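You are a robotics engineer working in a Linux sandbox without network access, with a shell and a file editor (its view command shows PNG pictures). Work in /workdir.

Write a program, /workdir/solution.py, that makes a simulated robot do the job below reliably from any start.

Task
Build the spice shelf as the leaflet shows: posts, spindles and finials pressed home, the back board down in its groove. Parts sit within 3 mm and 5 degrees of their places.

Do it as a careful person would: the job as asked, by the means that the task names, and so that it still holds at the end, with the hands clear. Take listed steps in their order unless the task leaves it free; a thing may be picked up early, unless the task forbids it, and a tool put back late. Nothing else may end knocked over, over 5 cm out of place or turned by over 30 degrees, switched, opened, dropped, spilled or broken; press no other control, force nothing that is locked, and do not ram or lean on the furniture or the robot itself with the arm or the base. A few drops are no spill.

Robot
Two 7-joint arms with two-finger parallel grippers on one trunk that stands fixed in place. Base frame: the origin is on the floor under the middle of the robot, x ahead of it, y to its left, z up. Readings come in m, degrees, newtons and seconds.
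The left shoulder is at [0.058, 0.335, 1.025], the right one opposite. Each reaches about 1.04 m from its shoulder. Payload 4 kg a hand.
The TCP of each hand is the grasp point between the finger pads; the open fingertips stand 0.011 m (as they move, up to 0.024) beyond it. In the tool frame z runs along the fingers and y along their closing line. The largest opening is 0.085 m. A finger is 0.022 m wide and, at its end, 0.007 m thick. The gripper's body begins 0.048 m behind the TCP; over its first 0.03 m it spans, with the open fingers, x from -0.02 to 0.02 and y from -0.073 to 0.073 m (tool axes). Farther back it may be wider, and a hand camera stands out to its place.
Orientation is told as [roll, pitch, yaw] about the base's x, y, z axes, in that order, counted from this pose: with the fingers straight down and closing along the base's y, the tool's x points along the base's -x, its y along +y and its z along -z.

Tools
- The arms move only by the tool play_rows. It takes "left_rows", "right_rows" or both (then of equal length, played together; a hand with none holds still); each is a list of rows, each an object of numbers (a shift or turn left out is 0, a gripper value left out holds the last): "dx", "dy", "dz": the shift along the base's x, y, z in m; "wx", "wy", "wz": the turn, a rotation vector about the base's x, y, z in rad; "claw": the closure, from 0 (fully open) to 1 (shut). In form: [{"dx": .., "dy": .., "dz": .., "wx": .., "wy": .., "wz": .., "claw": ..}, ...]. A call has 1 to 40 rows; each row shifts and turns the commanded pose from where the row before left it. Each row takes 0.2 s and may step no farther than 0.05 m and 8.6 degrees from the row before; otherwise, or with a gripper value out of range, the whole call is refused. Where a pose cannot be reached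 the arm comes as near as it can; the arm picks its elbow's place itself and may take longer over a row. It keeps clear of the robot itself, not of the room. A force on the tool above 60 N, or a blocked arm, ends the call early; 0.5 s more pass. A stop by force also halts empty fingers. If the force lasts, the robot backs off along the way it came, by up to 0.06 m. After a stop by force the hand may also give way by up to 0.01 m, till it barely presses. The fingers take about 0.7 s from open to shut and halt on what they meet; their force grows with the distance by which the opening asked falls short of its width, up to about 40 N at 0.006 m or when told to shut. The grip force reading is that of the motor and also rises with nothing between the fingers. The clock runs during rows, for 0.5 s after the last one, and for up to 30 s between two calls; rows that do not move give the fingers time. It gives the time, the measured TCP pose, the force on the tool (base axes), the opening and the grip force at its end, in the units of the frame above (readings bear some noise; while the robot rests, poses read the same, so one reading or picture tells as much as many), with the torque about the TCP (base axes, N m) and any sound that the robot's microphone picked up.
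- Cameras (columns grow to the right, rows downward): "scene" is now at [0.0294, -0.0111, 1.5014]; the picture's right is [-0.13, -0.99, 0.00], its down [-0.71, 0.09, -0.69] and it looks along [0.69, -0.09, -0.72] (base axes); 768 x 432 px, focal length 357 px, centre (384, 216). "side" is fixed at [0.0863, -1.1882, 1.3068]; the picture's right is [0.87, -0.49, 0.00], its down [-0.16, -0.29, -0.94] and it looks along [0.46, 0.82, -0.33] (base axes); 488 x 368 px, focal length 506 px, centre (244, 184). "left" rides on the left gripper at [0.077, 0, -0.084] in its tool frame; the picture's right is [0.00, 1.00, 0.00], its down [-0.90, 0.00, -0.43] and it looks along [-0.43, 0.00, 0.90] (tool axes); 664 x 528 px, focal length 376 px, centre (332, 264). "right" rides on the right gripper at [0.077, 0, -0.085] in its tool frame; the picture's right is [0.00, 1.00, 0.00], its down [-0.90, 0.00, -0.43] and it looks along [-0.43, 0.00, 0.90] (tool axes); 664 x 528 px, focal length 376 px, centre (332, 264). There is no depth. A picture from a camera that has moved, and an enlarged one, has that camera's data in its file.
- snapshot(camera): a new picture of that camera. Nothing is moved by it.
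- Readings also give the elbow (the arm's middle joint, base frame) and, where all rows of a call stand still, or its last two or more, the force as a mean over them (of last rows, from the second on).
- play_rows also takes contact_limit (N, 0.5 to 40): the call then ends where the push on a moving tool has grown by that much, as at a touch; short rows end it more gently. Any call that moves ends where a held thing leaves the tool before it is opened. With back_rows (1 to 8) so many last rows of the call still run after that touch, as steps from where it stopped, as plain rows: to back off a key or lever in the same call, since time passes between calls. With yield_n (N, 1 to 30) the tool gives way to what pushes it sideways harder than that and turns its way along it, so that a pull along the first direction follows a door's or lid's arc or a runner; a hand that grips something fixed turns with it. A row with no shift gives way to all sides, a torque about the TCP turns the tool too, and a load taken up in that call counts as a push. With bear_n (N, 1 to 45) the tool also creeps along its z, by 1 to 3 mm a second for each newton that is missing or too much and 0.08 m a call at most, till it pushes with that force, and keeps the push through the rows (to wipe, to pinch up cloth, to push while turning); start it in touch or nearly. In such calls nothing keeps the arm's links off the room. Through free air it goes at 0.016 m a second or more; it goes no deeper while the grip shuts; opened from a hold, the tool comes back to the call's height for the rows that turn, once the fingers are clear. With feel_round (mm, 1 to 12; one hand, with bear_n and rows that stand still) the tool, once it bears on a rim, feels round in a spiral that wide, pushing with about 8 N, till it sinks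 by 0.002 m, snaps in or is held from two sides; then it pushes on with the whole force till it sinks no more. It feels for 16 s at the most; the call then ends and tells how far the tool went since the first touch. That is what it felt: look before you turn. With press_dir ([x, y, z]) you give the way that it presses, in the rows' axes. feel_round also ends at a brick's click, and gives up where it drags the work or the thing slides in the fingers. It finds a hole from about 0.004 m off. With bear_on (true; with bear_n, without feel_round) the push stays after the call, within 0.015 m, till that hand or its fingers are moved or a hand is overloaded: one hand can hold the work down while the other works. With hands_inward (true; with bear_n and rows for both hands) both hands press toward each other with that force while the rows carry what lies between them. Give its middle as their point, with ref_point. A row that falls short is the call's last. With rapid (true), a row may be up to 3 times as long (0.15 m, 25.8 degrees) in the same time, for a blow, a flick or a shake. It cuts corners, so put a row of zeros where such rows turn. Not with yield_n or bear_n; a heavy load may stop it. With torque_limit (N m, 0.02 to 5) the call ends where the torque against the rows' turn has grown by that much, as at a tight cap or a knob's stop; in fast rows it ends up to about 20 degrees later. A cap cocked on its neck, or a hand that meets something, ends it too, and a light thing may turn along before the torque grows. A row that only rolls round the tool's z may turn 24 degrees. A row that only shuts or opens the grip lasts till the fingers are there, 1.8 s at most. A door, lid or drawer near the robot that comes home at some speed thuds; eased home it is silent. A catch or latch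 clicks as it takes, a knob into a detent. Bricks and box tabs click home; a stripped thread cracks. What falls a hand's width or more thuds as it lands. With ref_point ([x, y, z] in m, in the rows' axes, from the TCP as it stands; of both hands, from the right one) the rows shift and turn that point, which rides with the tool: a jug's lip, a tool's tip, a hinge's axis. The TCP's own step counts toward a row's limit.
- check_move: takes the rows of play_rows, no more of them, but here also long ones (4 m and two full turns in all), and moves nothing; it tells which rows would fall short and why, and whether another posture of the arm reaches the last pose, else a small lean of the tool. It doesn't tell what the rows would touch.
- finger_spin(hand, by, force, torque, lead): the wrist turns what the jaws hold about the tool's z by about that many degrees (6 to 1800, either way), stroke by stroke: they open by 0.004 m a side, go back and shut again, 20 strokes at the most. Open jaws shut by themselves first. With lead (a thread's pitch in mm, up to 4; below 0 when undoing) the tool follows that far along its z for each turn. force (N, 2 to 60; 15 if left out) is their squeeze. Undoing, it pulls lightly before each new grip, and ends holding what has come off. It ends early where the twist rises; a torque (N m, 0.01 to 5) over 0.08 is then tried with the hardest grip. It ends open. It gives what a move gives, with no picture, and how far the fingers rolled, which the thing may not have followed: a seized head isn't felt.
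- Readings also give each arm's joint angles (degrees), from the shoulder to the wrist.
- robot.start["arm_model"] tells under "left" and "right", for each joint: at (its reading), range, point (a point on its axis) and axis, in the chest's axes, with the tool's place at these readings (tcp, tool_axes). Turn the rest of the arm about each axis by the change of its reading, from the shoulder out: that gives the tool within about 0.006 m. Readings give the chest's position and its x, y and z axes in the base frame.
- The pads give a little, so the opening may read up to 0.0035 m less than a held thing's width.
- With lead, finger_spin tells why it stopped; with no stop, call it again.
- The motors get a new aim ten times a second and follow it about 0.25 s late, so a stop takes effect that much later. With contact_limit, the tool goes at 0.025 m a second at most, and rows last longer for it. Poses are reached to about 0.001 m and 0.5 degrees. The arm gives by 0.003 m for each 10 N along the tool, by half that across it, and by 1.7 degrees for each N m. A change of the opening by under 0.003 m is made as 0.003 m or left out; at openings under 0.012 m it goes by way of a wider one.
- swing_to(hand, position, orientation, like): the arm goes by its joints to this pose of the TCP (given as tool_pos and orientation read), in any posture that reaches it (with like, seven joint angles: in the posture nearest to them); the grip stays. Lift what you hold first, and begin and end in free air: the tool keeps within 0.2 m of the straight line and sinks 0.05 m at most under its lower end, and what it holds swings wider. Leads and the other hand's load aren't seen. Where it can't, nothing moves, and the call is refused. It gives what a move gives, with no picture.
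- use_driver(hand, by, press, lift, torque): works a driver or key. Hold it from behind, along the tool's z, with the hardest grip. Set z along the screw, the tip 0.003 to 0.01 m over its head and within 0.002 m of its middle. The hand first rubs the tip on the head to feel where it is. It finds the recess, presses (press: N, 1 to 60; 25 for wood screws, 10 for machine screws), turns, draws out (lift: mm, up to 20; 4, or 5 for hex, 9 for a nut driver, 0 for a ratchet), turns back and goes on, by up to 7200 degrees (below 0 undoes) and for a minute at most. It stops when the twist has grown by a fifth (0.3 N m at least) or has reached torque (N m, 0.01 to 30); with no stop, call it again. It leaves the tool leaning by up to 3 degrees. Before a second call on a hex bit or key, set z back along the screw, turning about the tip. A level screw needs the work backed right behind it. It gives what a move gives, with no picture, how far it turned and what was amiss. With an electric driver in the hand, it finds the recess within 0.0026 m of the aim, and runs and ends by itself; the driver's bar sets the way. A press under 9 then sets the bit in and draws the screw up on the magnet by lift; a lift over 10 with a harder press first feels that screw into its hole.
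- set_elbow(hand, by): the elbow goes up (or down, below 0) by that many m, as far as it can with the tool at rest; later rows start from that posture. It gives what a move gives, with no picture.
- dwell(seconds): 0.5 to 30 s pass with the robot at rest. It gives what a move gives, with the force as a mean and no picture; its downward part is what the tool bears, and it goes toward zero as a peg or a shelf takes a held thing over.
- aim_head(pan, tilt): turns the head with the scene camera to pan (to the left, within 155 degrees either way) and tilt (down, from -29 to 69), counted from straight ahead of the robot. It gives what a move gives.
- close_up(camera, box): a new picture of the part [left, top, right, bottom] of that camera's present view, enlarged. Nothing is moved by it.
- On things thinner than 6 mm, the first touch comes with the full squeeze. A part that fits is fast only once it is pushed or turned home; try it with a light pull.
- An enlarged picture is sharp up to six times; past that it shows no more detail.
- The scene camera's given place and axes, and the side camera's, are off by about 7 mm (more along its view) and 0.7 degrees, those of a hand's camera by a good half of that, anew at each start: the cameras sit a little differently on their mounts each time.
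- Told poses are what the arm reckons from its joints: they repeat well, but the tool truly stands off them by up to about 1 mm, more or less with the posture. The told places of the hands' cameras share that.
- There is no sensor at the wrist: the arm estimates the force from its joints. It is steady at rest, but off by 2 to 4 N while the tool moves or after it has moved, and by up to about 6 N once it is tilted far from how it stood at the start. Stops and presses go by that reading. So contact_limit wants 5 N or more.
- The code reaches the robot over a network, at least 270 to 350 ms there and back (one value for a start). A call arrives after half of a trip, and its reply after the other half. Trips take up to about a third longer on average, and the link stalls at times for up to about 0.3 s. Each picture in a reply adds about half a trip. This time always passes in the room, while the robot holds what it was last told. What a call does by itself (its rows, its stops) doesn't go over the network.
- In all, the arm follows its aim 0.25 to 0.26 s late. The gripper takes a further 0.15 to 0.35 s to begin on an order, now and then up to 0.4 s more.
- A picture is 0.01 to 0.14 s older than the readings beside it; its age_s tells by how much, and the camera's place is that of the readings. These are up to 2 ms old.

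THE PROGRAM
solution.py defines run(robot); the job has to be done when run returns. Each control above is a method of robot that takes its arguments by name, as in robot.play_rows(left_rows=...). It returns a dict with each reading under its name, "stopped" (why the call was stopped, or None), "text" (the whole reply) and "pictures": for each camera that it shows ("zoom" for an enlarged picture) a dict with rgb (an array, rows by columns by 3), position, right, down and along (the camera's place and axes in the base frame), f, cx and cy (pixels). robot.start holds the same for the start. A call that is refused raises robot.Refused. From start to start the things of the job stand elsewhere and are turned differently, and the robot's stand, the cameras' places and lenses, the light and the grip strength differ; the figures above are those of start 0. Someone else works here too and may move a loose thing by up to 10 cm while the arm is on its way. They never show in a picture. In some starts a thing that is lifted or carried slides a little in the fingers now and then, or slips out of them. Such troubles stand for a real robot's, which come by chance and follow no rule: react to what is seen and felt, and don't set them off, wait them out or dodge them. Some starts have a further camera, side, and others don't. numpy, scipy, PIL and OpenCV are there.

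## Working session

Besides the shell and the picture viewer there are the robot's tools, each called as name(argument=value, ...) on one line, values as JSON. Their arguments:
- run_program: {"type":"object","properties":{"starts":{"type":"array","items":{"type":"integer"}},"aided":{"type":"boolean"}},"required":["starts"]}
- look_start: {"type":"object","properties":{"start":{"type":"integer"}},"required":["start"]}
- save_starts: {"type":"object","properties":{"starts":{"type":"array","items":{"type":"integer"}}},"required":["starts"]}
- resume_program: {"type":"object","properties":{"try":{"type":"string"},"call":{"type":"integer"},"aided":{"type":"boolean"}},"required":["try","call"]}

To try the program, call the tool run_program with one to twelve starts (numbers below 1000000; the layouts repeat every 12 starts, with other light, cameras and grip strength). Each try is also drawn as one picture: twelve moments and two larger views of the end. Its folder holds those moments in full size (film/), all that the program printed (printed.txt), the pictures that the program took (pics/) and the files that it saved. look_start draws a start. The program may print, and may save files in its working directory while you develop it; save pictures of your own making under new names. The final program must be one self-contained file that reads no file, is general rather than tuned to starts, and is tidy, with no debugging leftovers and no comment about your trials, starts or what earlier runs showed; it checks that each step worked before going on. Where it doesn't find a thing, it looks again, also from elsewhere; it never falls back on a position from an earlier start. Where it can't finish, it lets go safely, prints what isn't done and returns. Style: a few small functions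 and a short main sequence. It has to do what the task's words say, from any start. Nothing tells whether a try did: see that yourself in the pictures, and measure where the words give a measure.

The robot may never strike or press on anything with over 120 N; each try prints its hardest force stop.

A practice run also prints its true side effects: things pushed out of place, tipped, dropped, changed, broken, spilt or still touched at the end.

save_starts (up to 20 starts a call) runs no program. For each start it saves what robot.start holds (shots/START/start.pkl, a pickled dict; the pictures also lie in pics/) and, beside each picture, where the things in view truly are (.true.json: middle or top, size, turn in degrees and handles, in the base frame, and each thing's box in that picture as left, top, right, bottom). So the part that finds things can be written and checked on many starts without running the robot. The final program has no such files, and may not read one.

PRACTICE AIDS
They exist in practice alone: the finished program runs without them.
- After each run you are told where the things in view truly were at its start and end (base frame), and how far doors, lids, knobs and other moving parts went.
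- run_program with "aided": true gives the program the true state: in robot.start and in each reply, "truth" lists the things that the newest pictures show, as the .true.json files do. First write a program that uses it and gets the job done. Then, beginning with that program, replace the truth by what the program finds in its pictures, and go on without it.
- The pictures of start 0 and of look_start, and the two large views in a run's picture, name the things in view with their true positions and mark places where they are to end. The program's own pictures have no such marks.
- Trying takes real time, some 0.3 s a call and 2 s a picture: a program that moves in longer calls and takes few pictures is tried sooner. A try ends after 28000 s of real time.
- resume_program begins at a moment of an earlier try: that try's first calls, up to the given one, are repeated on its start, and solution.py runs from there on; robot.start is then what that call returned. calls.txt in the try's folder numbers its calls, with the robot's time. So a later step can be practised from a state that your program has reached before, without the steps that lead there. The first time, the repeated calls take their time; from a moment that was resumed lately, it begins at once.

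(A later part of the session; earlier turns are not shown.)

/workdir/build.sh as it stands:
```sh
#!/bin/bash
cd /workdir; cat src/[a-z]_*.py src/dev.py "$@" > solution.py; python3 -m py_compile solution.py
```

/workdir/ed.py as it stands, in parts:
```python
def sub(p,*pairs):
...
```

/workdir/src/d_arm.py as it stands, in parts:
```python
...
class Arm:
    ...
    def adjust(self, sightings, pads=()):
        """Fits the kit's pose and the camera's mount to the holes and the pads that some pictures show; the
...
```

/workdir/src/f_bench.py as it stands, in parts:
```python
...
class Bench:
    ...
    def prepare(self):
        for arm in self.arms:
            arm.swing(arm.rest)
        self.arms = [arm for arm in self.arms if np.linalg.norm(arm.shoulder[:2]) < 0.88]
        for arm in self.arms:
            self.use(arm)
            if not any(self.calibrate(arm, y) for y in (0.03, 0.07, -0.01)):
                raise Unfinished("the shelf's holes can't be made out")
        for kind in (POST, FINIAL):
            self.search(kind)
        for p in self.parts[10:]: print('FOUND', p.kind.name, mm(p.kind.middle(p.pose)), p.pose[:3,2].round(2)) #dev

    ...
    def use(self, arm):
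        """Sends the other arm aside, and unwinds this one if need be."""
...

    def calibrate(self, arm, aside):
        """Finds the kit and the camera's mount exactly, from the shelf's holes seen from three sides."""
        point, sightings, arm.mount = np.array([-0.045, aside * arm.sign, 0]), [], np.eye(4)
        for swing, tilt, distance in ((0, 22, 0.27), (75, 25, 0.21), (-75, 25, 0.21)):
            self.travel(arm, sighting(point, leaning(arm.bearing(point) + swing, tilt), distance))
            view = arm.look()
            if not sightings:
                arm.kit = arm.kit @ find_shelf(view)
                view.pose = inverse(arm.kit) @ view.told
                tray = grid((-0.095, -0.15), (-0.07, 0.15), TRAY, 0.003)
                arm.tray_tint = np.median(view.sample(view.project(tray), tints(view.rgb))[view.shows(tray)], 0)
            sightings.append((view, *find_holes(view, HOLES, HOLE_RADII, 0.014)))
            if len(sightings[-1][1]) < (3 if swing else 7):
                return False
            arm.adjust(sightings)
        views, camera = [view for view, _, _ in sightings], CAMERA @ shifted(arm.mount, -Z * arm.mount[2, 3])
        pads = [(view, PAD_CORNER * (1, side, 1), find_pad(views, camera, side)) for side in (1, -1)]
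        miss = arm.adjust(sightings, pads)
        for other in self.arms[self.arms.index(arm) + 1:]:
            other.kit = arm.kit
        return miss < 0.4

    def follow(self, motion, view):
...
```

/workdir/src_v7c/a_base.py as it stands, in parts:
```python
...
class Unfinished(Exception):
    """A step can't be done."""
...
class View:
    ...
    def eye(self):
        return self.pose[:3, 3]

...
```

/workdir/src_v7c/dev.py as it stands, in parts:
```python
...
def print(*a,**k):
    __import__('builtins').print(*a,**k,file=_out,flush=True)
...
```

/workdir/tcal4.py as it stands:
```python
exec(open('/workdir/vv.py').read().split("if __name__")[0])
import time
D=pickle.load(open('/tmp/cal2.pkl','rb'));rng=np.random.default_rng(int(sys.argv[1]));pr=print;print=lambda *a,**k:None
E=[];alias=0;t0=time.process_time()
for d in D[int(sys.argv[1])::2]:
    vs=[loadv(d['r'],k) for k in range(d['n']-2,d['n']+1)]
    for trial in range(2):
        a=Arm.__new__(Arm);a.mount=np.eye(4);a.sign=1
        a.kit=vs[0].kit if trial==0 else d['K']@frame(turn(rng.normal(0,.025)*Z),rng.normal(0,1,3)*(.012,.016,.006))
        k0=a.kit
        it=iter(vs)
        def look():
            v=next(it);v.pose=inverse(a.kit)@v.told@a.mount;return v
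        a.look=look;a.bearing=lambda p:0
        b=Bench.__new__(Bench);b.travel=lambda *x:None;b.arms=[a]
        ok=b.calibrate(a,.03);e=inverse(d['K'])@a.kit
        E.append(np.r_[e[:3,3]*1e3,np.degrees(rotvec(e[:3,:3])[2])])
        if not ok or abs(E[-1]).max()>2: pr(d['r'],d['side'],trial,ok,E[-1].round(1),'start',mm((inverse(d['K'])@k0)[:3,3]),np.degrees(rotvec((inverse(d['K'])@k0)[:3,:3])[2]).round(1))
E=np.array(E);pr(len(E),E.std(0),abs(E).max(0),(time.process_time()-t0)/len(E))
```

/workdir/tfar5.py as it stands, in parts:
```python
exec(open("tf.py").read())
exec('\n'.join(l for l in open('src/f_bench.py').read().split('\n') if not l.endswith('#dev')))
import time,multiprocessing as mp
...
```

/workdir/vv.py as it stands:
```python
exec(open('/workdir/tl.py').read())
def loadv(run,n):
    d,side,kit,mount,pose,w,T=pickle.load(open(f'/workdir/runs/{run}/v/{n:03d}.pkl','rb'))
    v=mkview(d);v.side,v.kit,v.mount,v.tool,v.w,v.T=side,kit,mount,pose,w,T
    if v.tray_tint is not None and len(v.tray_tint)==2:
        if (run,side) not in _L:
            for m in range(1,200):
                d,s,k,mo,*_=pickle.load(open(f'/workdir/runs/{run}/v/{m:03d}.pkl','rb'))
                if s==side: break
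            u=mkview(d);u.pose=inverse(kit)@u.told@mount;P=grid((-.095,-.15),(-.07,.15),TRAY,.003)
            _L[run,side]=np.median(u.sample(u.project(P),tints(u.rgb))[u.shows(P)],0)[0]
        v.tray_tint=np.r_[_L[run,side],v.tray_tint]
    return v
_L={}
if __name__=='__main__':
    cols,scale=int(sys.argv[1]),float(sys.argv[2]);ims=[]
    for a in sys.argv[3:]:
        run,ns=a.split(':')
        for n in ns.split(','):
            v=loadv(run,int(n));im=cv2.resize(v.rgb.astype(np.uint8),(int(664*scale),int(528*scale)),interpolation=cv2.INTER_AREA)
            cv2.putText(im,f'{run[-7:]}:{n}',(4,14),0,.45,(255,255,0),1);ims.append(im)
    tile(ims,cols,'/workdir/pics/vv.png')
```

```bash
cd /workdir && python3 - <<'E'
from ed import sub
sub('f_bench.py','''        for arm in self.arms:
            self.use(arm)
            if not any(self.calibrate(arm, y) for y in (0.03, 0.07, -0.01)):
                raise Unfinished("the shelf's holes can't be made out")
''','''        for arm in self.arms:
            self.use(arm)
            kit = self.arms[0].kit
            if not any(self.calibrate(arm, kit, y) for y in (0.03, 0.07, -0.01)):
                raise Unfinished("the shelf's holes can't be made out")
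''','''    def calibrate(self, arm, aside):
        """Finds the kit and the camera's mount exactly, from the shelf's holes seen from three sides."""
        point, sightings, arm.mount = np.array([-0.045, aside * arm.sign, 0]), [], np.eye(4)
''','''    def calibrate(self, arm, kit, aside):
        """Finds a roughly known kit and the camera's mount exactly, from the shelf's holes seen from three sides."""
        point, sightings = np.array([-0.045, aside * arm.sign, 0]), []
        arm.kit, arm.mount = kit, np.eye(4)
''','''        miss = arm.adjust(sightings, pads)
        for other in self.arms[self.arms.index(arm) + 1:]:
            other.kit = arm.kit
        return miss < 0.4
''','''        return arm.adjust(sightings, pads) < 0.4
''')
import glob,re,numpy as np
E=[]
for f in glob.glob('/workdir/runs/0[123]*_start*/log.txt'):
    st=int(f.split('start')[1].split('/')[0]);l=open(f).readline()
    m=re.match(r'kit (\S+) \[(.*)\]',l)
    if not m: continue
    p=np.array(m.group(2).split(),float);L=st%12
    t=(0.5976,0.4842) if L in(5,7) else (0.715,{0:-.13,8:-.08,6:.02}.get(L,-.03))
    e=p[:2]-t
    if L in(5,7): e=np.array([e[0]+e[1],e[1]-e[0]])/2**.5
    E.append([*e*1e3,float(m.group(1)),st])
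E=np.array(E);print(len(E),E.mean(0).round(2),E.std(0).round(2),E.min(0),E.max(0))
E
grep -n "def prepare" -A14 src/f_bench.py
```

```text
138 [-6.5000e+00 -3.1000e-01  7.4000e-01  4.2418e+02] [1.0540e+01 9.5100e+00 6.0000e-02 2.7966e+02] [-36.62813127 -22.34457429   0.62         0.        ] [ 15.    20.     0.84 771.  ]
19:    def prepare(self):
20-        for arm in self.arms:
21-            arm.swing(arm.rest)
22-        self.arms = [arm for arm in self.arms if np.linalg.norm(arm.shoulder[:2]) < 0.88]
23-        for arm in self.arms:
24-            self.use(arm)
25-            kit = self.arms[0].kit
26-            if not any(self.calibrate(arm, kit, y) for y in (0.03, 0.07, -0.01)):
27-                raise Unfinished("the shelf's holes can't be made out")
28-        for kind in (POST, FINIAL):
29-            self.search(kind)
30-        for p in self.parts[10:]: print('FOUND', p.kind.name, mm(p.kind.middle(p.pose)), p.pose[:3,2].round(2)) #dev
31-
32-    def others(self, part):
33-        return [other for other in self.parts if other is not part]
```

```bash
cd /workdir && ./build.sh
```

```text
(no output)
```

run_program(starts=[765,767,772,773,774,775,776,778,780,781,782,783], aided=true)

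```text
start 765: the program ran to its end; ended at 933 s after 423 calls; force stops 0; side effects: none; picture: runs/031_start765/film.png
truly, at the start (base frame, m): gallery rail middle [0.605, -0.03, 0.77], turned -90.0 degrees; arched back board middle [0.825, -0.03, 0.796], turned -90.0 degrees; turned spindle middle [0.675, 0.34, 0.786], turned -90.0 degrees; turned spindle middle [0.675, 0.294, 0.786], turned -90.0 degrees; turned spindle middle [0.675, 0.248, 0.786], turned -90.0 degrees; turned spindle middle [0.675, 0.202, 0.786], turned -90.0 degrees; turned spindle middle [0.75, 0.317, 0.786], turned -90.0 degrees; turned spindle middle [0.75, 0.271, 0.786], turned -90.0 degrees; turned spindle middle [0.75, 0.225, 0.786], turned -90.0 degrees; corner post middle [0.815, -0.225, 0.762], turned 169.0 degrees; brass finial middle [0.521, -0.019, 0.75], turned -111.0 degrees; corner post middle [0.782, -0.35, 0.762], turned -146.0 degrees; brass finial middle [0.67, -0.36, 0.763], turned -90.0 degrees; oak shelf board middle [0.715, -0.03, 0.761], turned -90.0 degrees; shelf kit board middle [0.715, -0.03, 0.756], turned -90.0 degrees
truly, at the end (base frame, m): gallery rail middle [0.678, -0.03, 0.821], turned -90.0 degrees; arched back board middle [0.754, -0.029, 0.804], turned -90.0 degrees; turned spindle middle [0.678, 0.051, 0.793], turned -150.0 degrees; turned spindle middle [0.678, -0.029, 0.793], turned -160.0 degrees; turned spindle middle [0.678, -0.109, 0.793], turned -150.0 degrees; turned spindle middle [0.678, -0.149, 0.793], turned 180.0 degrees; turned spindle middle [0.678, 0.091, 0.793], turned -160.0 degrees; turned spindle middle [0.678, 0.011, 0.793], turned -160.0 degrees; turned spindle middle [0.678, -0.069, 0.793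], turned -160.0 degrees; corner post middle [0.678, 0.133, 0.799], turned -93.0 degrees; brass finial middle [0.678, 0.133, 0.839], turned -167.0 degrees; corner post middle [0.678, -0.191, 0.799], turned 96.0 degrees; brass finial middle [0.678, -0.191, 0.839], turned -71.0 degrees; lettered mug middle [0.44, 0.995, 0.978], turned -38.0 degrees
truly, parts that move: laser bracket slides from 0 (shut) to 160 (open) mm: -0 at the start, -0 to -0 on the way, -0 at the end

start 767: the program ran to its end; ended at 804 s after 364 calls; force stops 0; side effects: none; picture: runs/031_start767/film.png
truly, at the start (base frame, m): gallery rail middle [0.605, -0.03, 0.77], turned -90.0 degrees; arched back board middle [0.825, -0.03, 0.796], turned -90.0 degrees; turned spindle middle [0.675, 0.34, 0.786], turned -90.0 degrees; turned spindle middle [0.675, 0.294, 0.786], turned -90.0 degrees; turned spindle middle [0.675, 0.248, 0.786], turned -90.0 degrees; turned spindle middle [0.675, 0.202, 0.786], turned -90.0 degrees; turned spindle middle [0.75, 0.317, 0.786], turned -90.0 degrees; turned spindle middle [0.75, 0.271, 0.786], turned -90.0 degrees; turned spindle middle [0.75, 0.225, 0.786], turned -90.0 degrees; corner post middle [0.798, -0.221, 0.762], turned -112.0 degrees; brass finial middle [0.597, -0.288, 0.763], turned 7.0 degrees; corner post middle [0.768, -0.416, 0.762], turned 6.0 degrees; brass finial middle [0.619, -0.242, 0.763], turned -147.0 degrees; oak shelf board middle [0.715, -0.03, 0.761], turned -90.0 degrees; shelf kit board middle [0.715, -0.03, 0.756], turned -90.0 degrees
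truly, at the end (base frame, m): gallery rail middle [0.678, -0.03, 0.821], turned -90.0 degrees; arched back board middle [0.754, -0.029, 0.804], turned -90.0 degrees; turned spindle middle [0.678, 0.051, 0.793], turned -151.0 degrees; turned spindle middle [0.678, -0.029, 0.793], turned -160.0 degrees; turned spindle middle [0.678, -0.109, 0.793], turned -150.0 degrees; turned spindle middle [0.678, -0.149, 0.793], turned 178.0 degrees; turned spindle middle [0.678, 0.091, 0.793], turned -161.0 degrees; turned spindle middle [0.678, 0.011, 0.793], turned -160.0 degrees; turned spindle middle [0.678, -0.069, 0.793], turned -160.0 degrees; corner post middle [0.678, 0.133, 0.799], turned -154.0 degrees; brass finial middle [0.678, -0.191, 0.839], turned 9.0 degrees; corner post middle [0.678, -0.191, 0.799], turned -108.0 degrees; brass finial middle [0.678, 0.133, 0.839], turned -115.0 degrees; lettered mug middle [0.44, 0.995, 0.978], turned -38.0 degrees

start 772: the program ran to its end; ended at 662 s after 301 calls; force stops 0; side effects: none; picture: runs/031_start772/film.png
truly, at the start (base frame, m): gallery rail middle [0.605, -0.03, 0.77], turned -90.0 degrees; arched back board middle [0.825, -0.03, 0.796], turned -90.0 degrees; turned spindle middle [0.675, 0.34, 0.786], turned -90.0 degrees; turned spindle middle [0.675, 0.294, 0.786], turned -90.0 degrees; turned spindle middle [0.675, 0.248, 0.786], turned -90.0 degrees; turned spindle middle [0.675, 0.202, 0.786], turned -90.0 degrees; turned spindle middle [0.75, 0.317, 0.786], turned -90.0 degrees; turned spindle middle [0.75, 0.271, 0.786], turned -90.0 degrees; turned spindle middle [0.75, 0.225, 0.786], turned -90.0 degrees; corner post middle [0.842, -0.239, 0.762], turned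 142.0 degrees; brass finial middle [0.514, -0.22, 0.75], turned 90.0 degrees; corner post middle [0.785, -0.429, 0.762], turned 4.0 degrees; brass finial middle [0.646, -0.257, 0.763], turned 108.0 degrees; oak shelf board middle [0.715, -0.03, 0.761], turned -90.0 degrees; shelf kit board middle [0.715, -0.03, 0.756], turned -90.0 degrees
truly, at the end (base frame, m): gallery rail middle [0.678, -0.03, 0.821], turned -90.0 degrees; arched back board middle [0.754, -0.029, 0.804], turned -90.0 degrees; turned spindle middle [0.678, 0.051, 0.793], turned -150.0 degrees; turned spindle middle [0.678, -0.029, 0.793], turned -160.0 degrees; turned spindle middle [0.678, -0.109, 0.793], turned -153.0 degrees; turned spindle middle [0.678, -0.149, 0.793], turned 178.0 degrees; turned spindle middle [0.678, 0.091, 0.793], turned -160.0 degrees; turned spindle middle [0.678, 0.011, 0.793], turned -160.0 degrees; turned spindle middle [0.678, -0.069, 0.793], turned -162.0 degrees; corner post middle [0.678, 0.133, 0.799], turned 161.0 degrees; brass finial middle [0.678, -0.191, 0.839], turned 156.0 degrees; corner post middle [0.678, -0.191, 0.799], turned 175.0 degrees; brass finial middle [0.678, 0.133, 0.839], turned 145.0 degrees
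truly, parts that move: laser bracket slides from 0 (shut) to 160 (open) mm: -0 at the start, -0 to -0 on the way, -0 at the end

start 773: the program ran to its end; ended at 690 s after 326 calls; force stops 0; side effects: none; picture: runs/031_start773/film.png
truly, at the start (base frame, m): gallery rail middle [0.52, 0.407, 0.77], turned -45.0 degrees; arched back board middle [0.675, 0.562, 0.796], turned -45.0 degrees; turned spindle middle [0.308, 0.718, 0.786], turned -45.0 degrees; turned spindle middle [0.34, 0.685, 0.786], turned -45.0 degrees; turned spindle middle [0.373, 0.653, 0.786], turned -45.0 degrees; turned spindle middle [0.405, 0.62, 0.786], turned -45.0 degrees; turned spindle middle [0.377, 0.754, 0.786], turned -45.0 degrees; turned spindle middle [0.409, 0.722, 0.786], turned -45.0 degrees; turned spindle middle [0.442, 0.689, 0.786], turned -45.0 degrees; corner post middle [0.856, 0.369, 0.762], turned 122.0 degrees; brass finial middle [0.692, 0.235, 0.763], turned 135.0 degrees; corner post middle [0.905, 0.345, 0.762], turned -153.0 degrees; brass finial middle [0.718, 0.315, 0.763], turned 54.0 degrees; oak shelf board middle [0.598, 0.484, 0.761], turned -45.0 degrees; shelf kit board middle [0.598, 0.484, 0.756], turned -45.0 degrees
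truly, at the end (base frame, m): gallery rail middle [0.571, 0.458, 0.821], turned -45.0 degrees; arched back board middle [0.624, 0.512, 0.804], turned -45.0 degrees; turned spindle middle [0.514, 0.514, 0.793], turned -119.0 degrees; turned spindle middle [0.571, 0.458, 0.793], turned -148.0 degrees; turned spindle middle [0.628, 0.402, 0.793], turned -148.0 degrees; turned spindle middle [0.656, 0.373, 0.793], turned -64.0 degrees; turned spindle middle [0.486, 0.543, 0.793], turned -116.0 degrees; turned spindle middle [0.542, 0.486, 0.793], turned -146.0 degrees; turned spindle middle [0.599, 0.43, 0.793], turned -64.0 degrees; corner post middle [0.456, 0.572, 0.799], turned 67.0 degrees; brass finial middle [0.686, 0.344, 0.839], turned 149.0 degrees; corner post middle [0.686, 0.344, 0.799], turned -71.0 degrees; brass finial middle [0.456, 0.572, 0.839], turned 143.0 degrees; oak shelf board middle [0.598, 0.485, 0.761], turned -45.0 degrees; shelf kit board middle [0.598, 0.484, 0.756], turned -45.0 degrees

start 774: the program ran to its end; ended at 756 s after 332 calls; force stops 0; side effects: none; picture: runs/031_start774/film.png
truly, at the start (base frame, m): gallery rail middle [0.605, 0.02, 0.77], turned -90.0 degrees; arched back board middle [0.825, 0.02, 0.796], turned -90.0 degrees; turned spindle middle [0.675, 0.39, 0.786], turned -90.0 degrees; turned spindle middle [0.675, 0.344, 0.786], turned -90.0 degrees; turned spindle middle [0.675, 0.298, 0.786], turned -90.0 degrees; turned spindle middle [0.675, 0.252, 0.786], turned -90.0 degrees; turned spindle middle [0.75, 0.367, 0.786], turned -90.0 degrees; turned spindle middle [0.75, 0.321, 0.786], turned -90.0 degrees; turned spindle middle [0.75, 0.275, 0.786], turned -90.0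 degrees; corner post middle [0.84, -0.182, 0.762], turned -32.0 degrees; brass finial middle [0.584, -0.2, 0.763], turned -177.0 degrees; corner post middle [0.761, -0.362, 0.762], turned 52.0 degrees; brass finial middle [0.622, -0.21, 0.763], turned 71.0 degrees
truly, at the end (base frame, m): gallery rail middle [0.677, 0.02, 0.821], turned -90.0 degrees; arched back board middle [0.753, 0.021, 0.804], turned -90.0 degrees; turned spindle middle [0.677, 0.1, 0.793], turned -161.0 degrees; turned spindle middle [0.677, 0.02, 0.793], turned -159.0 degrees; turned spindle middle [0.678, -0.06, 0.793], turned -159.0 degrees; turned spindle middle [0.678, -0.1, 0.793], turned -131.0 degrees; turned spindle middle [0.677, 0.14, 0.793], turned -160.0 degrees; turned spindle middle [0.677, 0.06, 0.793], turned -160.0 degrees; turned spindle middle [0.678, -0.02, 0.793], turned -159.0 degrees; corner post middle [0.677, 0.182, 0.799], turned -154.0 degrees; brass finial middle [0.677, 0.182, 0.839], turned -145.0 degrees; corner post middle [0.678, -0.142, 0.799], turned 123.0 degrees; brass finial middle [0.678, -0.142, 0.839], turned 76.0 degrees

start 775: the program ran to its end; ended at 717 s after 326 calls; force stops 0; side effects: none; picture: runs/031_start775/film.png
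truly, at the start (base frame, m): gallery rail middle [0.52, 0.406, 0.77], turned -45.0 degrees; arched back board middle [0.675, 0.562, 0.796], turned -45.0 degrees; turned spindle middle [0.308, 0.718, 0.786], turned -45.0 degrees; turned spindle middle [0.34, 0.685, 0.786], turned -45.0 degrees; turned spindle middle [0.373, 0.653, 0.786], turned -45.0 degrees; turned spindle middle [0.405, 0.62, 0.786], turned -45.0 degrees; turned spindle middle [0.377, 0.754, 0.786], turned -45.0 degrees; turned spindle middle [0.41, 0.722, 0.786], turned -45.0 degrees; turned spindle middle [0.442, 0.689, 0.786], turned -45.0 degrees; corner post middle [0.845, 0.38, 0.762], turned -149.0 degrees; brass finial middle [0.695, 0.269, 0.763], turned 133.0 degrees; corner post middle [0.926, 0.263, 0.762], turned -149.0 degrees; brass finial middle [0.691, 0.21, 0.763], turned -1.0 degrees; oak shelf board middle [0.598, 0.484, 0.761], turned -45.0 degrees; shelf kit board middle [0.598, 0.484, 0.756], turned -45.0 degrees
truly, at the end (base frame, m): gallery rail middle [0.572, 0.458, 0.821], turned -45.0 degrees; arched back board middle [0.624, 0.512, 0.804], turned -45.0 degrees; turned spindle middle [0.514, 0.514, 0.793], turned -117.0 degrees; turned spindle middle [0.571, 0.458, 0.793], turned -148.0 degrees; turned spindle middle [0.627, 0.401, 0.793], turned -148.0 degrees; turned spindle middle [0.656, 0.373, 0.793], turned -62.0 degrees; turned spindle middle [0.485, 0.542, 0.793], turned -118.0 degrees; turned spindle middle [0.542, 0.486, 0.793], turned -148.0 degrees; turned spindle middle [0.599, 0.429, 0.793], turned -63.0 degrees; corner post middle [0.456, 0.572, 0.799], turned -178.0 degrees; brass finial middle [0.456, 0.572, 0.839], turned 180.0 degrees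; corner post middle [0.686, 0.344, 0.799], turned -149.0 degrees; brass finial middle [0.686, 0.344, 0.839], turned 12.0 degrees; oak shelf board middle [0.597, 0.485, 0.761], turned -45.0 degrees; shelf kit board middle [0.598, 0.484, 0.756], turned -45.0 degrees

start 776: the program ran to its end; ended at 767 s after 351 calls; force stops 0; side effects: none; picture: runs/031_start776/film.png
truly, at the start (base frame, m): gallery rail middle [0.605, -0.08, 0.77], turned -90.0 degrees; arched back board middle [0.825, -0.08, 0.796], turned -90.0 degrees; turned spindle middle [0.675, 0.29, 0.786], turned -90.0 degrees; turned spindle middle [0.675, 0.244, 0.786], turned -90.0 degrees; turned spindle middle [0.675, 0.198, 0.786], turned -90.0 degrees; turned spindle middle [0.675, 0.152, 0.786], turned -90.0 degrees; turned spindle middle [0.75, 0.267, 0.786], turned -90.0 degrees; turned spindle middle [0.75, 0.221, 0.786], turned -90.0 degrees; turned spindle middle [0.75, 0.175, 0.786], turned -90.0 degrees; corner post middle [0.84, -0.38, 0.762], turned 162.0 degrees; brass finial middle [0.597, -0.281, 0.763], turned -70.0 degrees; corner post middle [0.807, -0.411, 0.762], turned -127.0 degrees; brass finial middle [0.705, -0.315, 0.763], turned -178.0 degrees; oak shelf board middle [0.715, -0.08, 0.761], turned -90.0 degrees; shelf kit board middle [0.715, -0.08, 0.756], turned -90.0 degrees
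truly, at the end (base frame, m): gallery rail middle [0.678, -0.08, 0.821], turned -90.0 degrees; arched back board middle [0.754, -0.079, 0.804], turned -90.0 degrees; turned spindle middle [0.678, 0.001, 0.793], turned -130.0 degrees; turned spindle middle [0.678, -0.079, 0.793], turned -160.0 degrees; turned spindle middle [0.678, -0.159, 0.793], turned -152.0 degrees; turned spindle middle [0.678, -0.199, 0.793], turned 180.0 degrees; turned spindle middle [0.678, 0.041, 0.793], turned -148.0 degrees; turned spindle middle [0.678, -0.039, 0.793], turned -159.0 degrees; turned spindle middle [0.678, -0.119, 0.793], turned -146.0 degrees; corner post middle [0.678, 0.083, 0.799], turned -62.0 degrees; brass finial middle [0.678, 0.083, 0.839], turned -36.0 degrees; corner post middle [0.678, -0.241, 0.799], turned -64.0 degrees; brass finial middle [0.678, -0.241, 0.839], turned -170.0 degrees; water bottle middle [0.581, 0.964, 1.046], turned 20.0 degrees

start 778: the program ran to its end; ended at 707 s after 320 calls; force stops 0; side effects: none; picture: runs/031_start778/film.png
truly, at the start (base frame, m): gallery rail middle [0.605, -0.03, 0.77], turned -90.0 degrees; arched back board middle [0.825, -0.03, 0.796], turned -90.0 degrees; turned spindle middle [0.675, 0.34, 0.786], turned -90.0 degrees; turned spindle middle [0.675, 0.294, 0.786], turned -90.0 degrees; turned spindle middle [0.675, 0.248, 0.786], turned -90.0 degrees; turned spindle middle [0.675, 0.202, 0.786], turned -90.0 degrees; turned spindle middle [0.75, 0.317, 0.786], turned -90.0 degrees; turned spindle middle [0.75, 0.271, 0.786], turned -90.0 degrees; turned spindle middle [0.75, 0.225, 0.786], turned -90.0 degrees; corner post middle [0.739, -0.259, 0.762], turned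 30.0 degrees; brass finial middle [0.576, -0.281, 0.763], turned 103.0 degrees; corner post middle [0.814, -0.345, 0.762], turned 154.0 degrees; brass finial middle [0.633, -0.299, 0.763], turned -27.0 degrees; oak shelf board middle [0.715, -0.03, 0.761], turned -90.0 degrees; shelf kit board middle [0.715, -0.03, 0.756], turned -90.0 degrees
truly, at the end (base frame, m): gallery rail middle [0.678, -0.03, 0.821], turned -90.0 degrees; arched back board middle [0.754, -0.029, 0.804], turned -90.0 degrees; turned spindle middle [0.678, 0.051, 0.793], turned -150.0 degrees; turned spindle middle [0.678, -0.029, 0.793], turned -160.0 degrees; turned spindle middle [0.678, -0.109, 0.793], turned -153.0 degrees; turned spindle middle [0.678, -0.149, 0.793], turned 180.0 degrees; turned spindle middle [0.678, 0.091, 0.793], turned -161.0 degrees; turned spindle middle [0.678, 0.011, 0.793], turned -160.0 degrees; turned spindle middle [0.678, -0.069, 0.793], turned -160.0 degrees; corner post middle [0.678, 0.133, 0.799], turned 174.0 degrees; brass finial middle [0.678, 0.133, 0.839], turned 136.0 degrees; corner post middle [0.678, -0.191, 0.799], turned -6.0 degrees; brass finial middle [0.678, -0.191, 0.839], turned -19.0 degrees; lettered mug middle [0.44, 0.995, 0.978], turned -38.0 degrees
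truly, parts that move: laser bracket slides from 0 (shut) to 160 (open) mm: -0 at the start, -0 to -0 on the way, -0 at the end

start 780: the program ran to its end; ended at 739 s after 324 calls; force stops 0; side effects: none; picture: runs/031_start780/film.png
truly, at the start (base frame, m): gallery rail middle [0.605, -0.13, 0.77], turned -90.0 degrees; arched back board middle [0.825, -0.13, 0.796], turned -90.0 degrees; turned spindle middle [0.675, 0.24, 0.786], turned -90.0 degrees; turned spindle middle [0.675, 0.194, 0.786], turned -90.0 degrees; turned spindle middle [0.675, 0.148, 0.786], turned -90.0 degrees; turned spindle middle [0.675, 0.102, 0.786], turned -90.0 degrees; turned spindle middle [0.75, 0.217, 0.786], turned -90.0 degrees; turned spindle middle [0.75, 0.171, 0.786], turned -90.0 degrees; turned spindle middle [0.75, 0.125, 0.786], turned -90.0 degrees; corner post middle [0.77, -0.358, 0.762], turned 177.0 degrees; brass finial middle [0.685, -0.37, 0.763], turned -143.0 degrees; corner post middle [0.825, -0.482, 0.762], turned -111.0 degrees; brass finial middle [0.511, -0.237, 0.75], turned 35.0 degrees; lettered mug middle [0.44, 0.895, 0.978], turned -38.0 degrees; water bottle middle [0.581, 0.914, 1.046], turned 20.0 degrees; water bottle cap middle [0.581, 0.914, 1.168], turned 20.0 degrees
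truly, at the end (base frame, m): gallery rail middle [0.678, -0.13, 0.821], turned -90.0 degrees; arched back board middle [0.753, -0.129, 0.804], turned -90.0 degrees; turned spindle middle [0.677, -0.05, 0.793], turned -119.0 degrees; turned spindle middle [0.678, -0.13, 0.793], turned -152.0 degrees; turned spindle middle [0.678, -0.21, 0.793], turned -153.0 degrees; turned spindle middle [0.678, -0.25, 0.793], turned -179.0 degrees; turned spindle middle [0.677, -0.01, 0.793], turned -147.0 degrees; turned spindle middle [0.678, -0.09, 0.793], turned -140.0 degrees; turned spindle middle [0.678, -0.17, 0.793], turned -139.0 degrees; corner post middle [0.677, 0.032, 0.799], turned -81.0 degrees; brass finial middle [0.678, -0.292, 0.839], turned -147.0 degrees; corner post middle [0.678, -0.292, 0.799], turned 166.0 degrees; brass finial middle [0.677, 0.032, 0.839], turned 126.0 degrees; lettered mug middle [0.44, 0.895, 0.978], turned -38.0 degrees; water bottle middle [0.581, 0.914, 1.046], turned 20.0 degrees; water bottle cap middle [0.581, 0.914, 1.168], turned 20.0 degrees

start 781: the program ran to its end; ended at 708 s after 330 calls; force stops 0; side effects: none; picture: runs/031_start781/film.png
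truly, at the start (base frame, m): gallery rail middle [0.605, -0.03, 0.77], turned -90.0 degrees; arched back board middle [0.825, -0.03, 0.796], turned -90.0 degrees; turned spindle middle [0.675, 0.34, 0.786], turned -90.0 degrees; turned spindle middle [0.675, 0.294, 0.786], turned -90.0 degrees; turned spindle middle [0.675, 0.248, 0.786], turned -90.0 degrees; turned spindle middle [0.675, 0.202, 0.786], turned -90.0 degrees; turned spindle middle [0.75, 0.317, 0.786], turned -90.0 degrees; turned spindle middle [0.75, 0.271, 0.786], turned -90.0 degrees; turned spindle middle [0.75, 0.225, 0.786], turned -90.0 degrees; corner post middle [0.788, -0.261, 0.762], turned -67.0 degrees; brass finial middle [0.58, -0.295, 0.763], turned -64.0 degrees; corner post middle [0.831, -0.405, 0.762], turned 158.0 degrees; brass finial middle [0.73, -0.253, 0.763], turned 152.0 degrees; oak shelf board middle [0.715, -0.03, 0.761], turned -90.0 degrees; shelf kit board middle [0.715, -0.03, 0.756], turned -90.0 degrees
truly, at the end (base frame, m): gallery rail middle [0.678, -0.029, 0.821], turned -90.0 degrees; arched back board middle [0.754, -0.029, 0.804], turned -90.0 degrees; turned spindle middle [0.678, 0.051, 0.793], turned -150.0 degrees; turned spindle middle [0.678, -0.029, 0.793], turned -161.0 degrees; turned spindle middle [0.678, -0.109, 0.793], turned -152.0 degrees; turned spindle middle [0.678, -0.149, 0.793], turned 179.0 degrees; turned spindle middle [0.678, 0.091, 0.793], turned -160.0 degrees; turned spindle middle [0.678, 0.011, 0.793], turned -160.0 degrees; turned spindle middle [0.678, -0.069, 0.793], turned -160.0 degrees; corner post middle [0.678, 0.133, 0.799], turned -97.0 degrees; brass finial middle [0.678, 0.133, 0.839], turned -39.0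 degrees; corner post middle [0.678, -0.191, 0.799], turned 112.0 degrees; brass finial middle [0.678, -0.191, 0.839], turned -155.0 degrees; lettered mug middle [0.44, 0.995, 0.978], turned -38.0 degrees
truly, parts that move: laser bracket slides from 0 (shut) to 160 (open) mm: -0 at the start, -0 to -0 on the way, -0 at the end

start 782: the program ran to its end; ended at 771 s after 359 calls; force stops 0; side effects: none; picture: runs/031_start782/film.png
truly, at the start (base frame, m): gallery rail middle [0.605, -0.03, 0.77], turned -90.0 degrees; arched back board middle [0.825, -0.03, 0.796], turned -90.0 degrees; turned spindle middle [0.675, 0.34, 0.786], turned -90.0 degrees; turned spindle middle [0.675, 0.294, 0.786], turned -90.0 degrees; turned spindle middle [0.675, 0.248, 0.786], turned -90.0 degrees; turned spindle middle [0.675, 0.202, 0.786], turned -90.0 degrees; turned spindle middle [0.75, 0.317, 0.786], turned -90.0 degrees; turned spindle middle [0.75, 0.271, 0.786], turned -90.0 degrees; turned spindle middle [0.75, 0.225, 0.786], turned -90.0 degrees; corner post middle [0.737, -0.248, 0.762], turned 45.0 degrees; brass finial middle [0.517, -0.315, 0.75], turned -88.0 degrees; corner post middle [0.773, -0.434, 0.762], turned 141.0 degrees; brass finial middle [0.613, -0.292, 0.763], turned -148.0 degrees; oak shelf board middle [0.715, -0.03, 0.761], turned -90.0 degrees; shelf kit board middle [0.715, -0.03, 0.756], turned -90.0 degrees
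truly, at the end (base frame, m): gallery rail middle [0.678, -0.029, 0.821], turned -90.0 degrees; arched back board middle [0.754, -0.029, 0.804], turned -90.0 degrees; turned spindle middle [0.678, 0.051, 0.793], turned -150.0 degrees; turned spindle middle [0.678, -0.029, 0.793], turned -161.0 degrees; turned spindle middle [0.678, -0.109, 0.793], turned -152.0 degrees; turned spindle middle [0.678, -0.149, 0.793], turned 177.0 degrees; turned spindle middle [0.678, 0.091, 0.793], turned -161.0 degrees; turned spindle middle [0.678, 0.011, 0.793], turned -160.0 degrees; turned spindle middle [0.678, -0.069, 0.793], turned -161.0 degrees; corner post middle [0.678, 0.133, 0.799], turned 170.0 degrees; brass finial middle [0.678, 0.133, 0.839], turned -45.0 degrees; corner post middle [0.678, -0.191, 0.799], turned -5.0 degrees; brass finial middle [0.678, -0.191, 0.839], turned -134.0 degrees; lettered mug middle [0.44, 0.995, 0.978], turned -38.0 degrees
truly, parts that move: laser bracket slides from 0 (shut) to 160 (open) mm: -0 at the start, -0 to -0 on the way, -0 at the end

start 783: the program ran to its end; ended at 742 s after 346 calls; force stops 0; side effects: none; picture: runs/031_start783/film.png
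truly, at the start (base frame, m): gallery rail middle [0.605, -0.03, 0.77], turned -90.0 degrees; arched back board middle [0.825, -0.03, 0.796], turned -90.0 degrees; turned spindle middle [0.675, 0.34, 0.786], turned -90.0 degrees; turned spindle middle [0.675, 0.294, 0.786], turned -90.0 degrees; turned spindle middle [0.675, 0.248, 0.786], turned -90.0 degrees; turned spindle middle [0.675, 0.202, 0.786], turned -90.0 degrees; turned spindle middle [0.75, 0.317, 0.786], turned -90.0 degrees; turned spindle middle [0.75, 0.271, 0.786], turned -90.0 degrees; turned spindle middle [0.75, 0.225, 0.786], turned -90.0 degrees; corner post middle [0.773, -0.259, 0.762], turned 31.0 degrees; brass finial middle [0.592, -0.266, 0.763], turned -162.0 degrees; corner post middle [0.788, -0.389, 0.762], turned 91.0 degrees; brass finial middle [0.703, -0.298, 0.763], turned 18.0 degrees; oak shelf board middle [0.715, -0.03, 0.761], turned -90.0 degrees; shelf kit board middle [0.715, -0.03, 0.756], turned -90.0 degrees
truly, at the end (base frame, m): gallery rail middle [0.678, -0.03, 0.821], turned -90.0 degrees; arched back board middle [0.753, -0.029, 0.804], turned -90.0 degrees; turned spindle middle [0.678, 0.05, 0.793], turned -150.0 degrees; turned spindle middle [0.678, -0.03, 0.793], turned -160.0 degrees; turned spindle middle [0.678, -0.11, 0.793], turned -151.0 degrees; turned spindle middle [0.678, -0.15, 0.793], turned 178.0 degrees; turned spindle middle [0.677, 0.09, 0.793], turned -160.0 degrees; turned spindle middle [0.678, 0.01, 0.793], turned -160.0 degrees; turned spindle middle [0.678, -0.07, 0.793], turned -174.0 degrees; corner post middle [0.677, 0.132, 0.799], turned 175.0 degrees; brass finial middle [0.677, 0.132, 0.839], turned -118.0 degrees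; corner post middle [0.678, -0.192, 0.799], turned 175.0 degrees; brass finial middle [0.678, -0.192, 0.839], turned 19.0 degrees; lettered mug middle [0.44, 0.995, 0.978], turned -38.0 degrees
```

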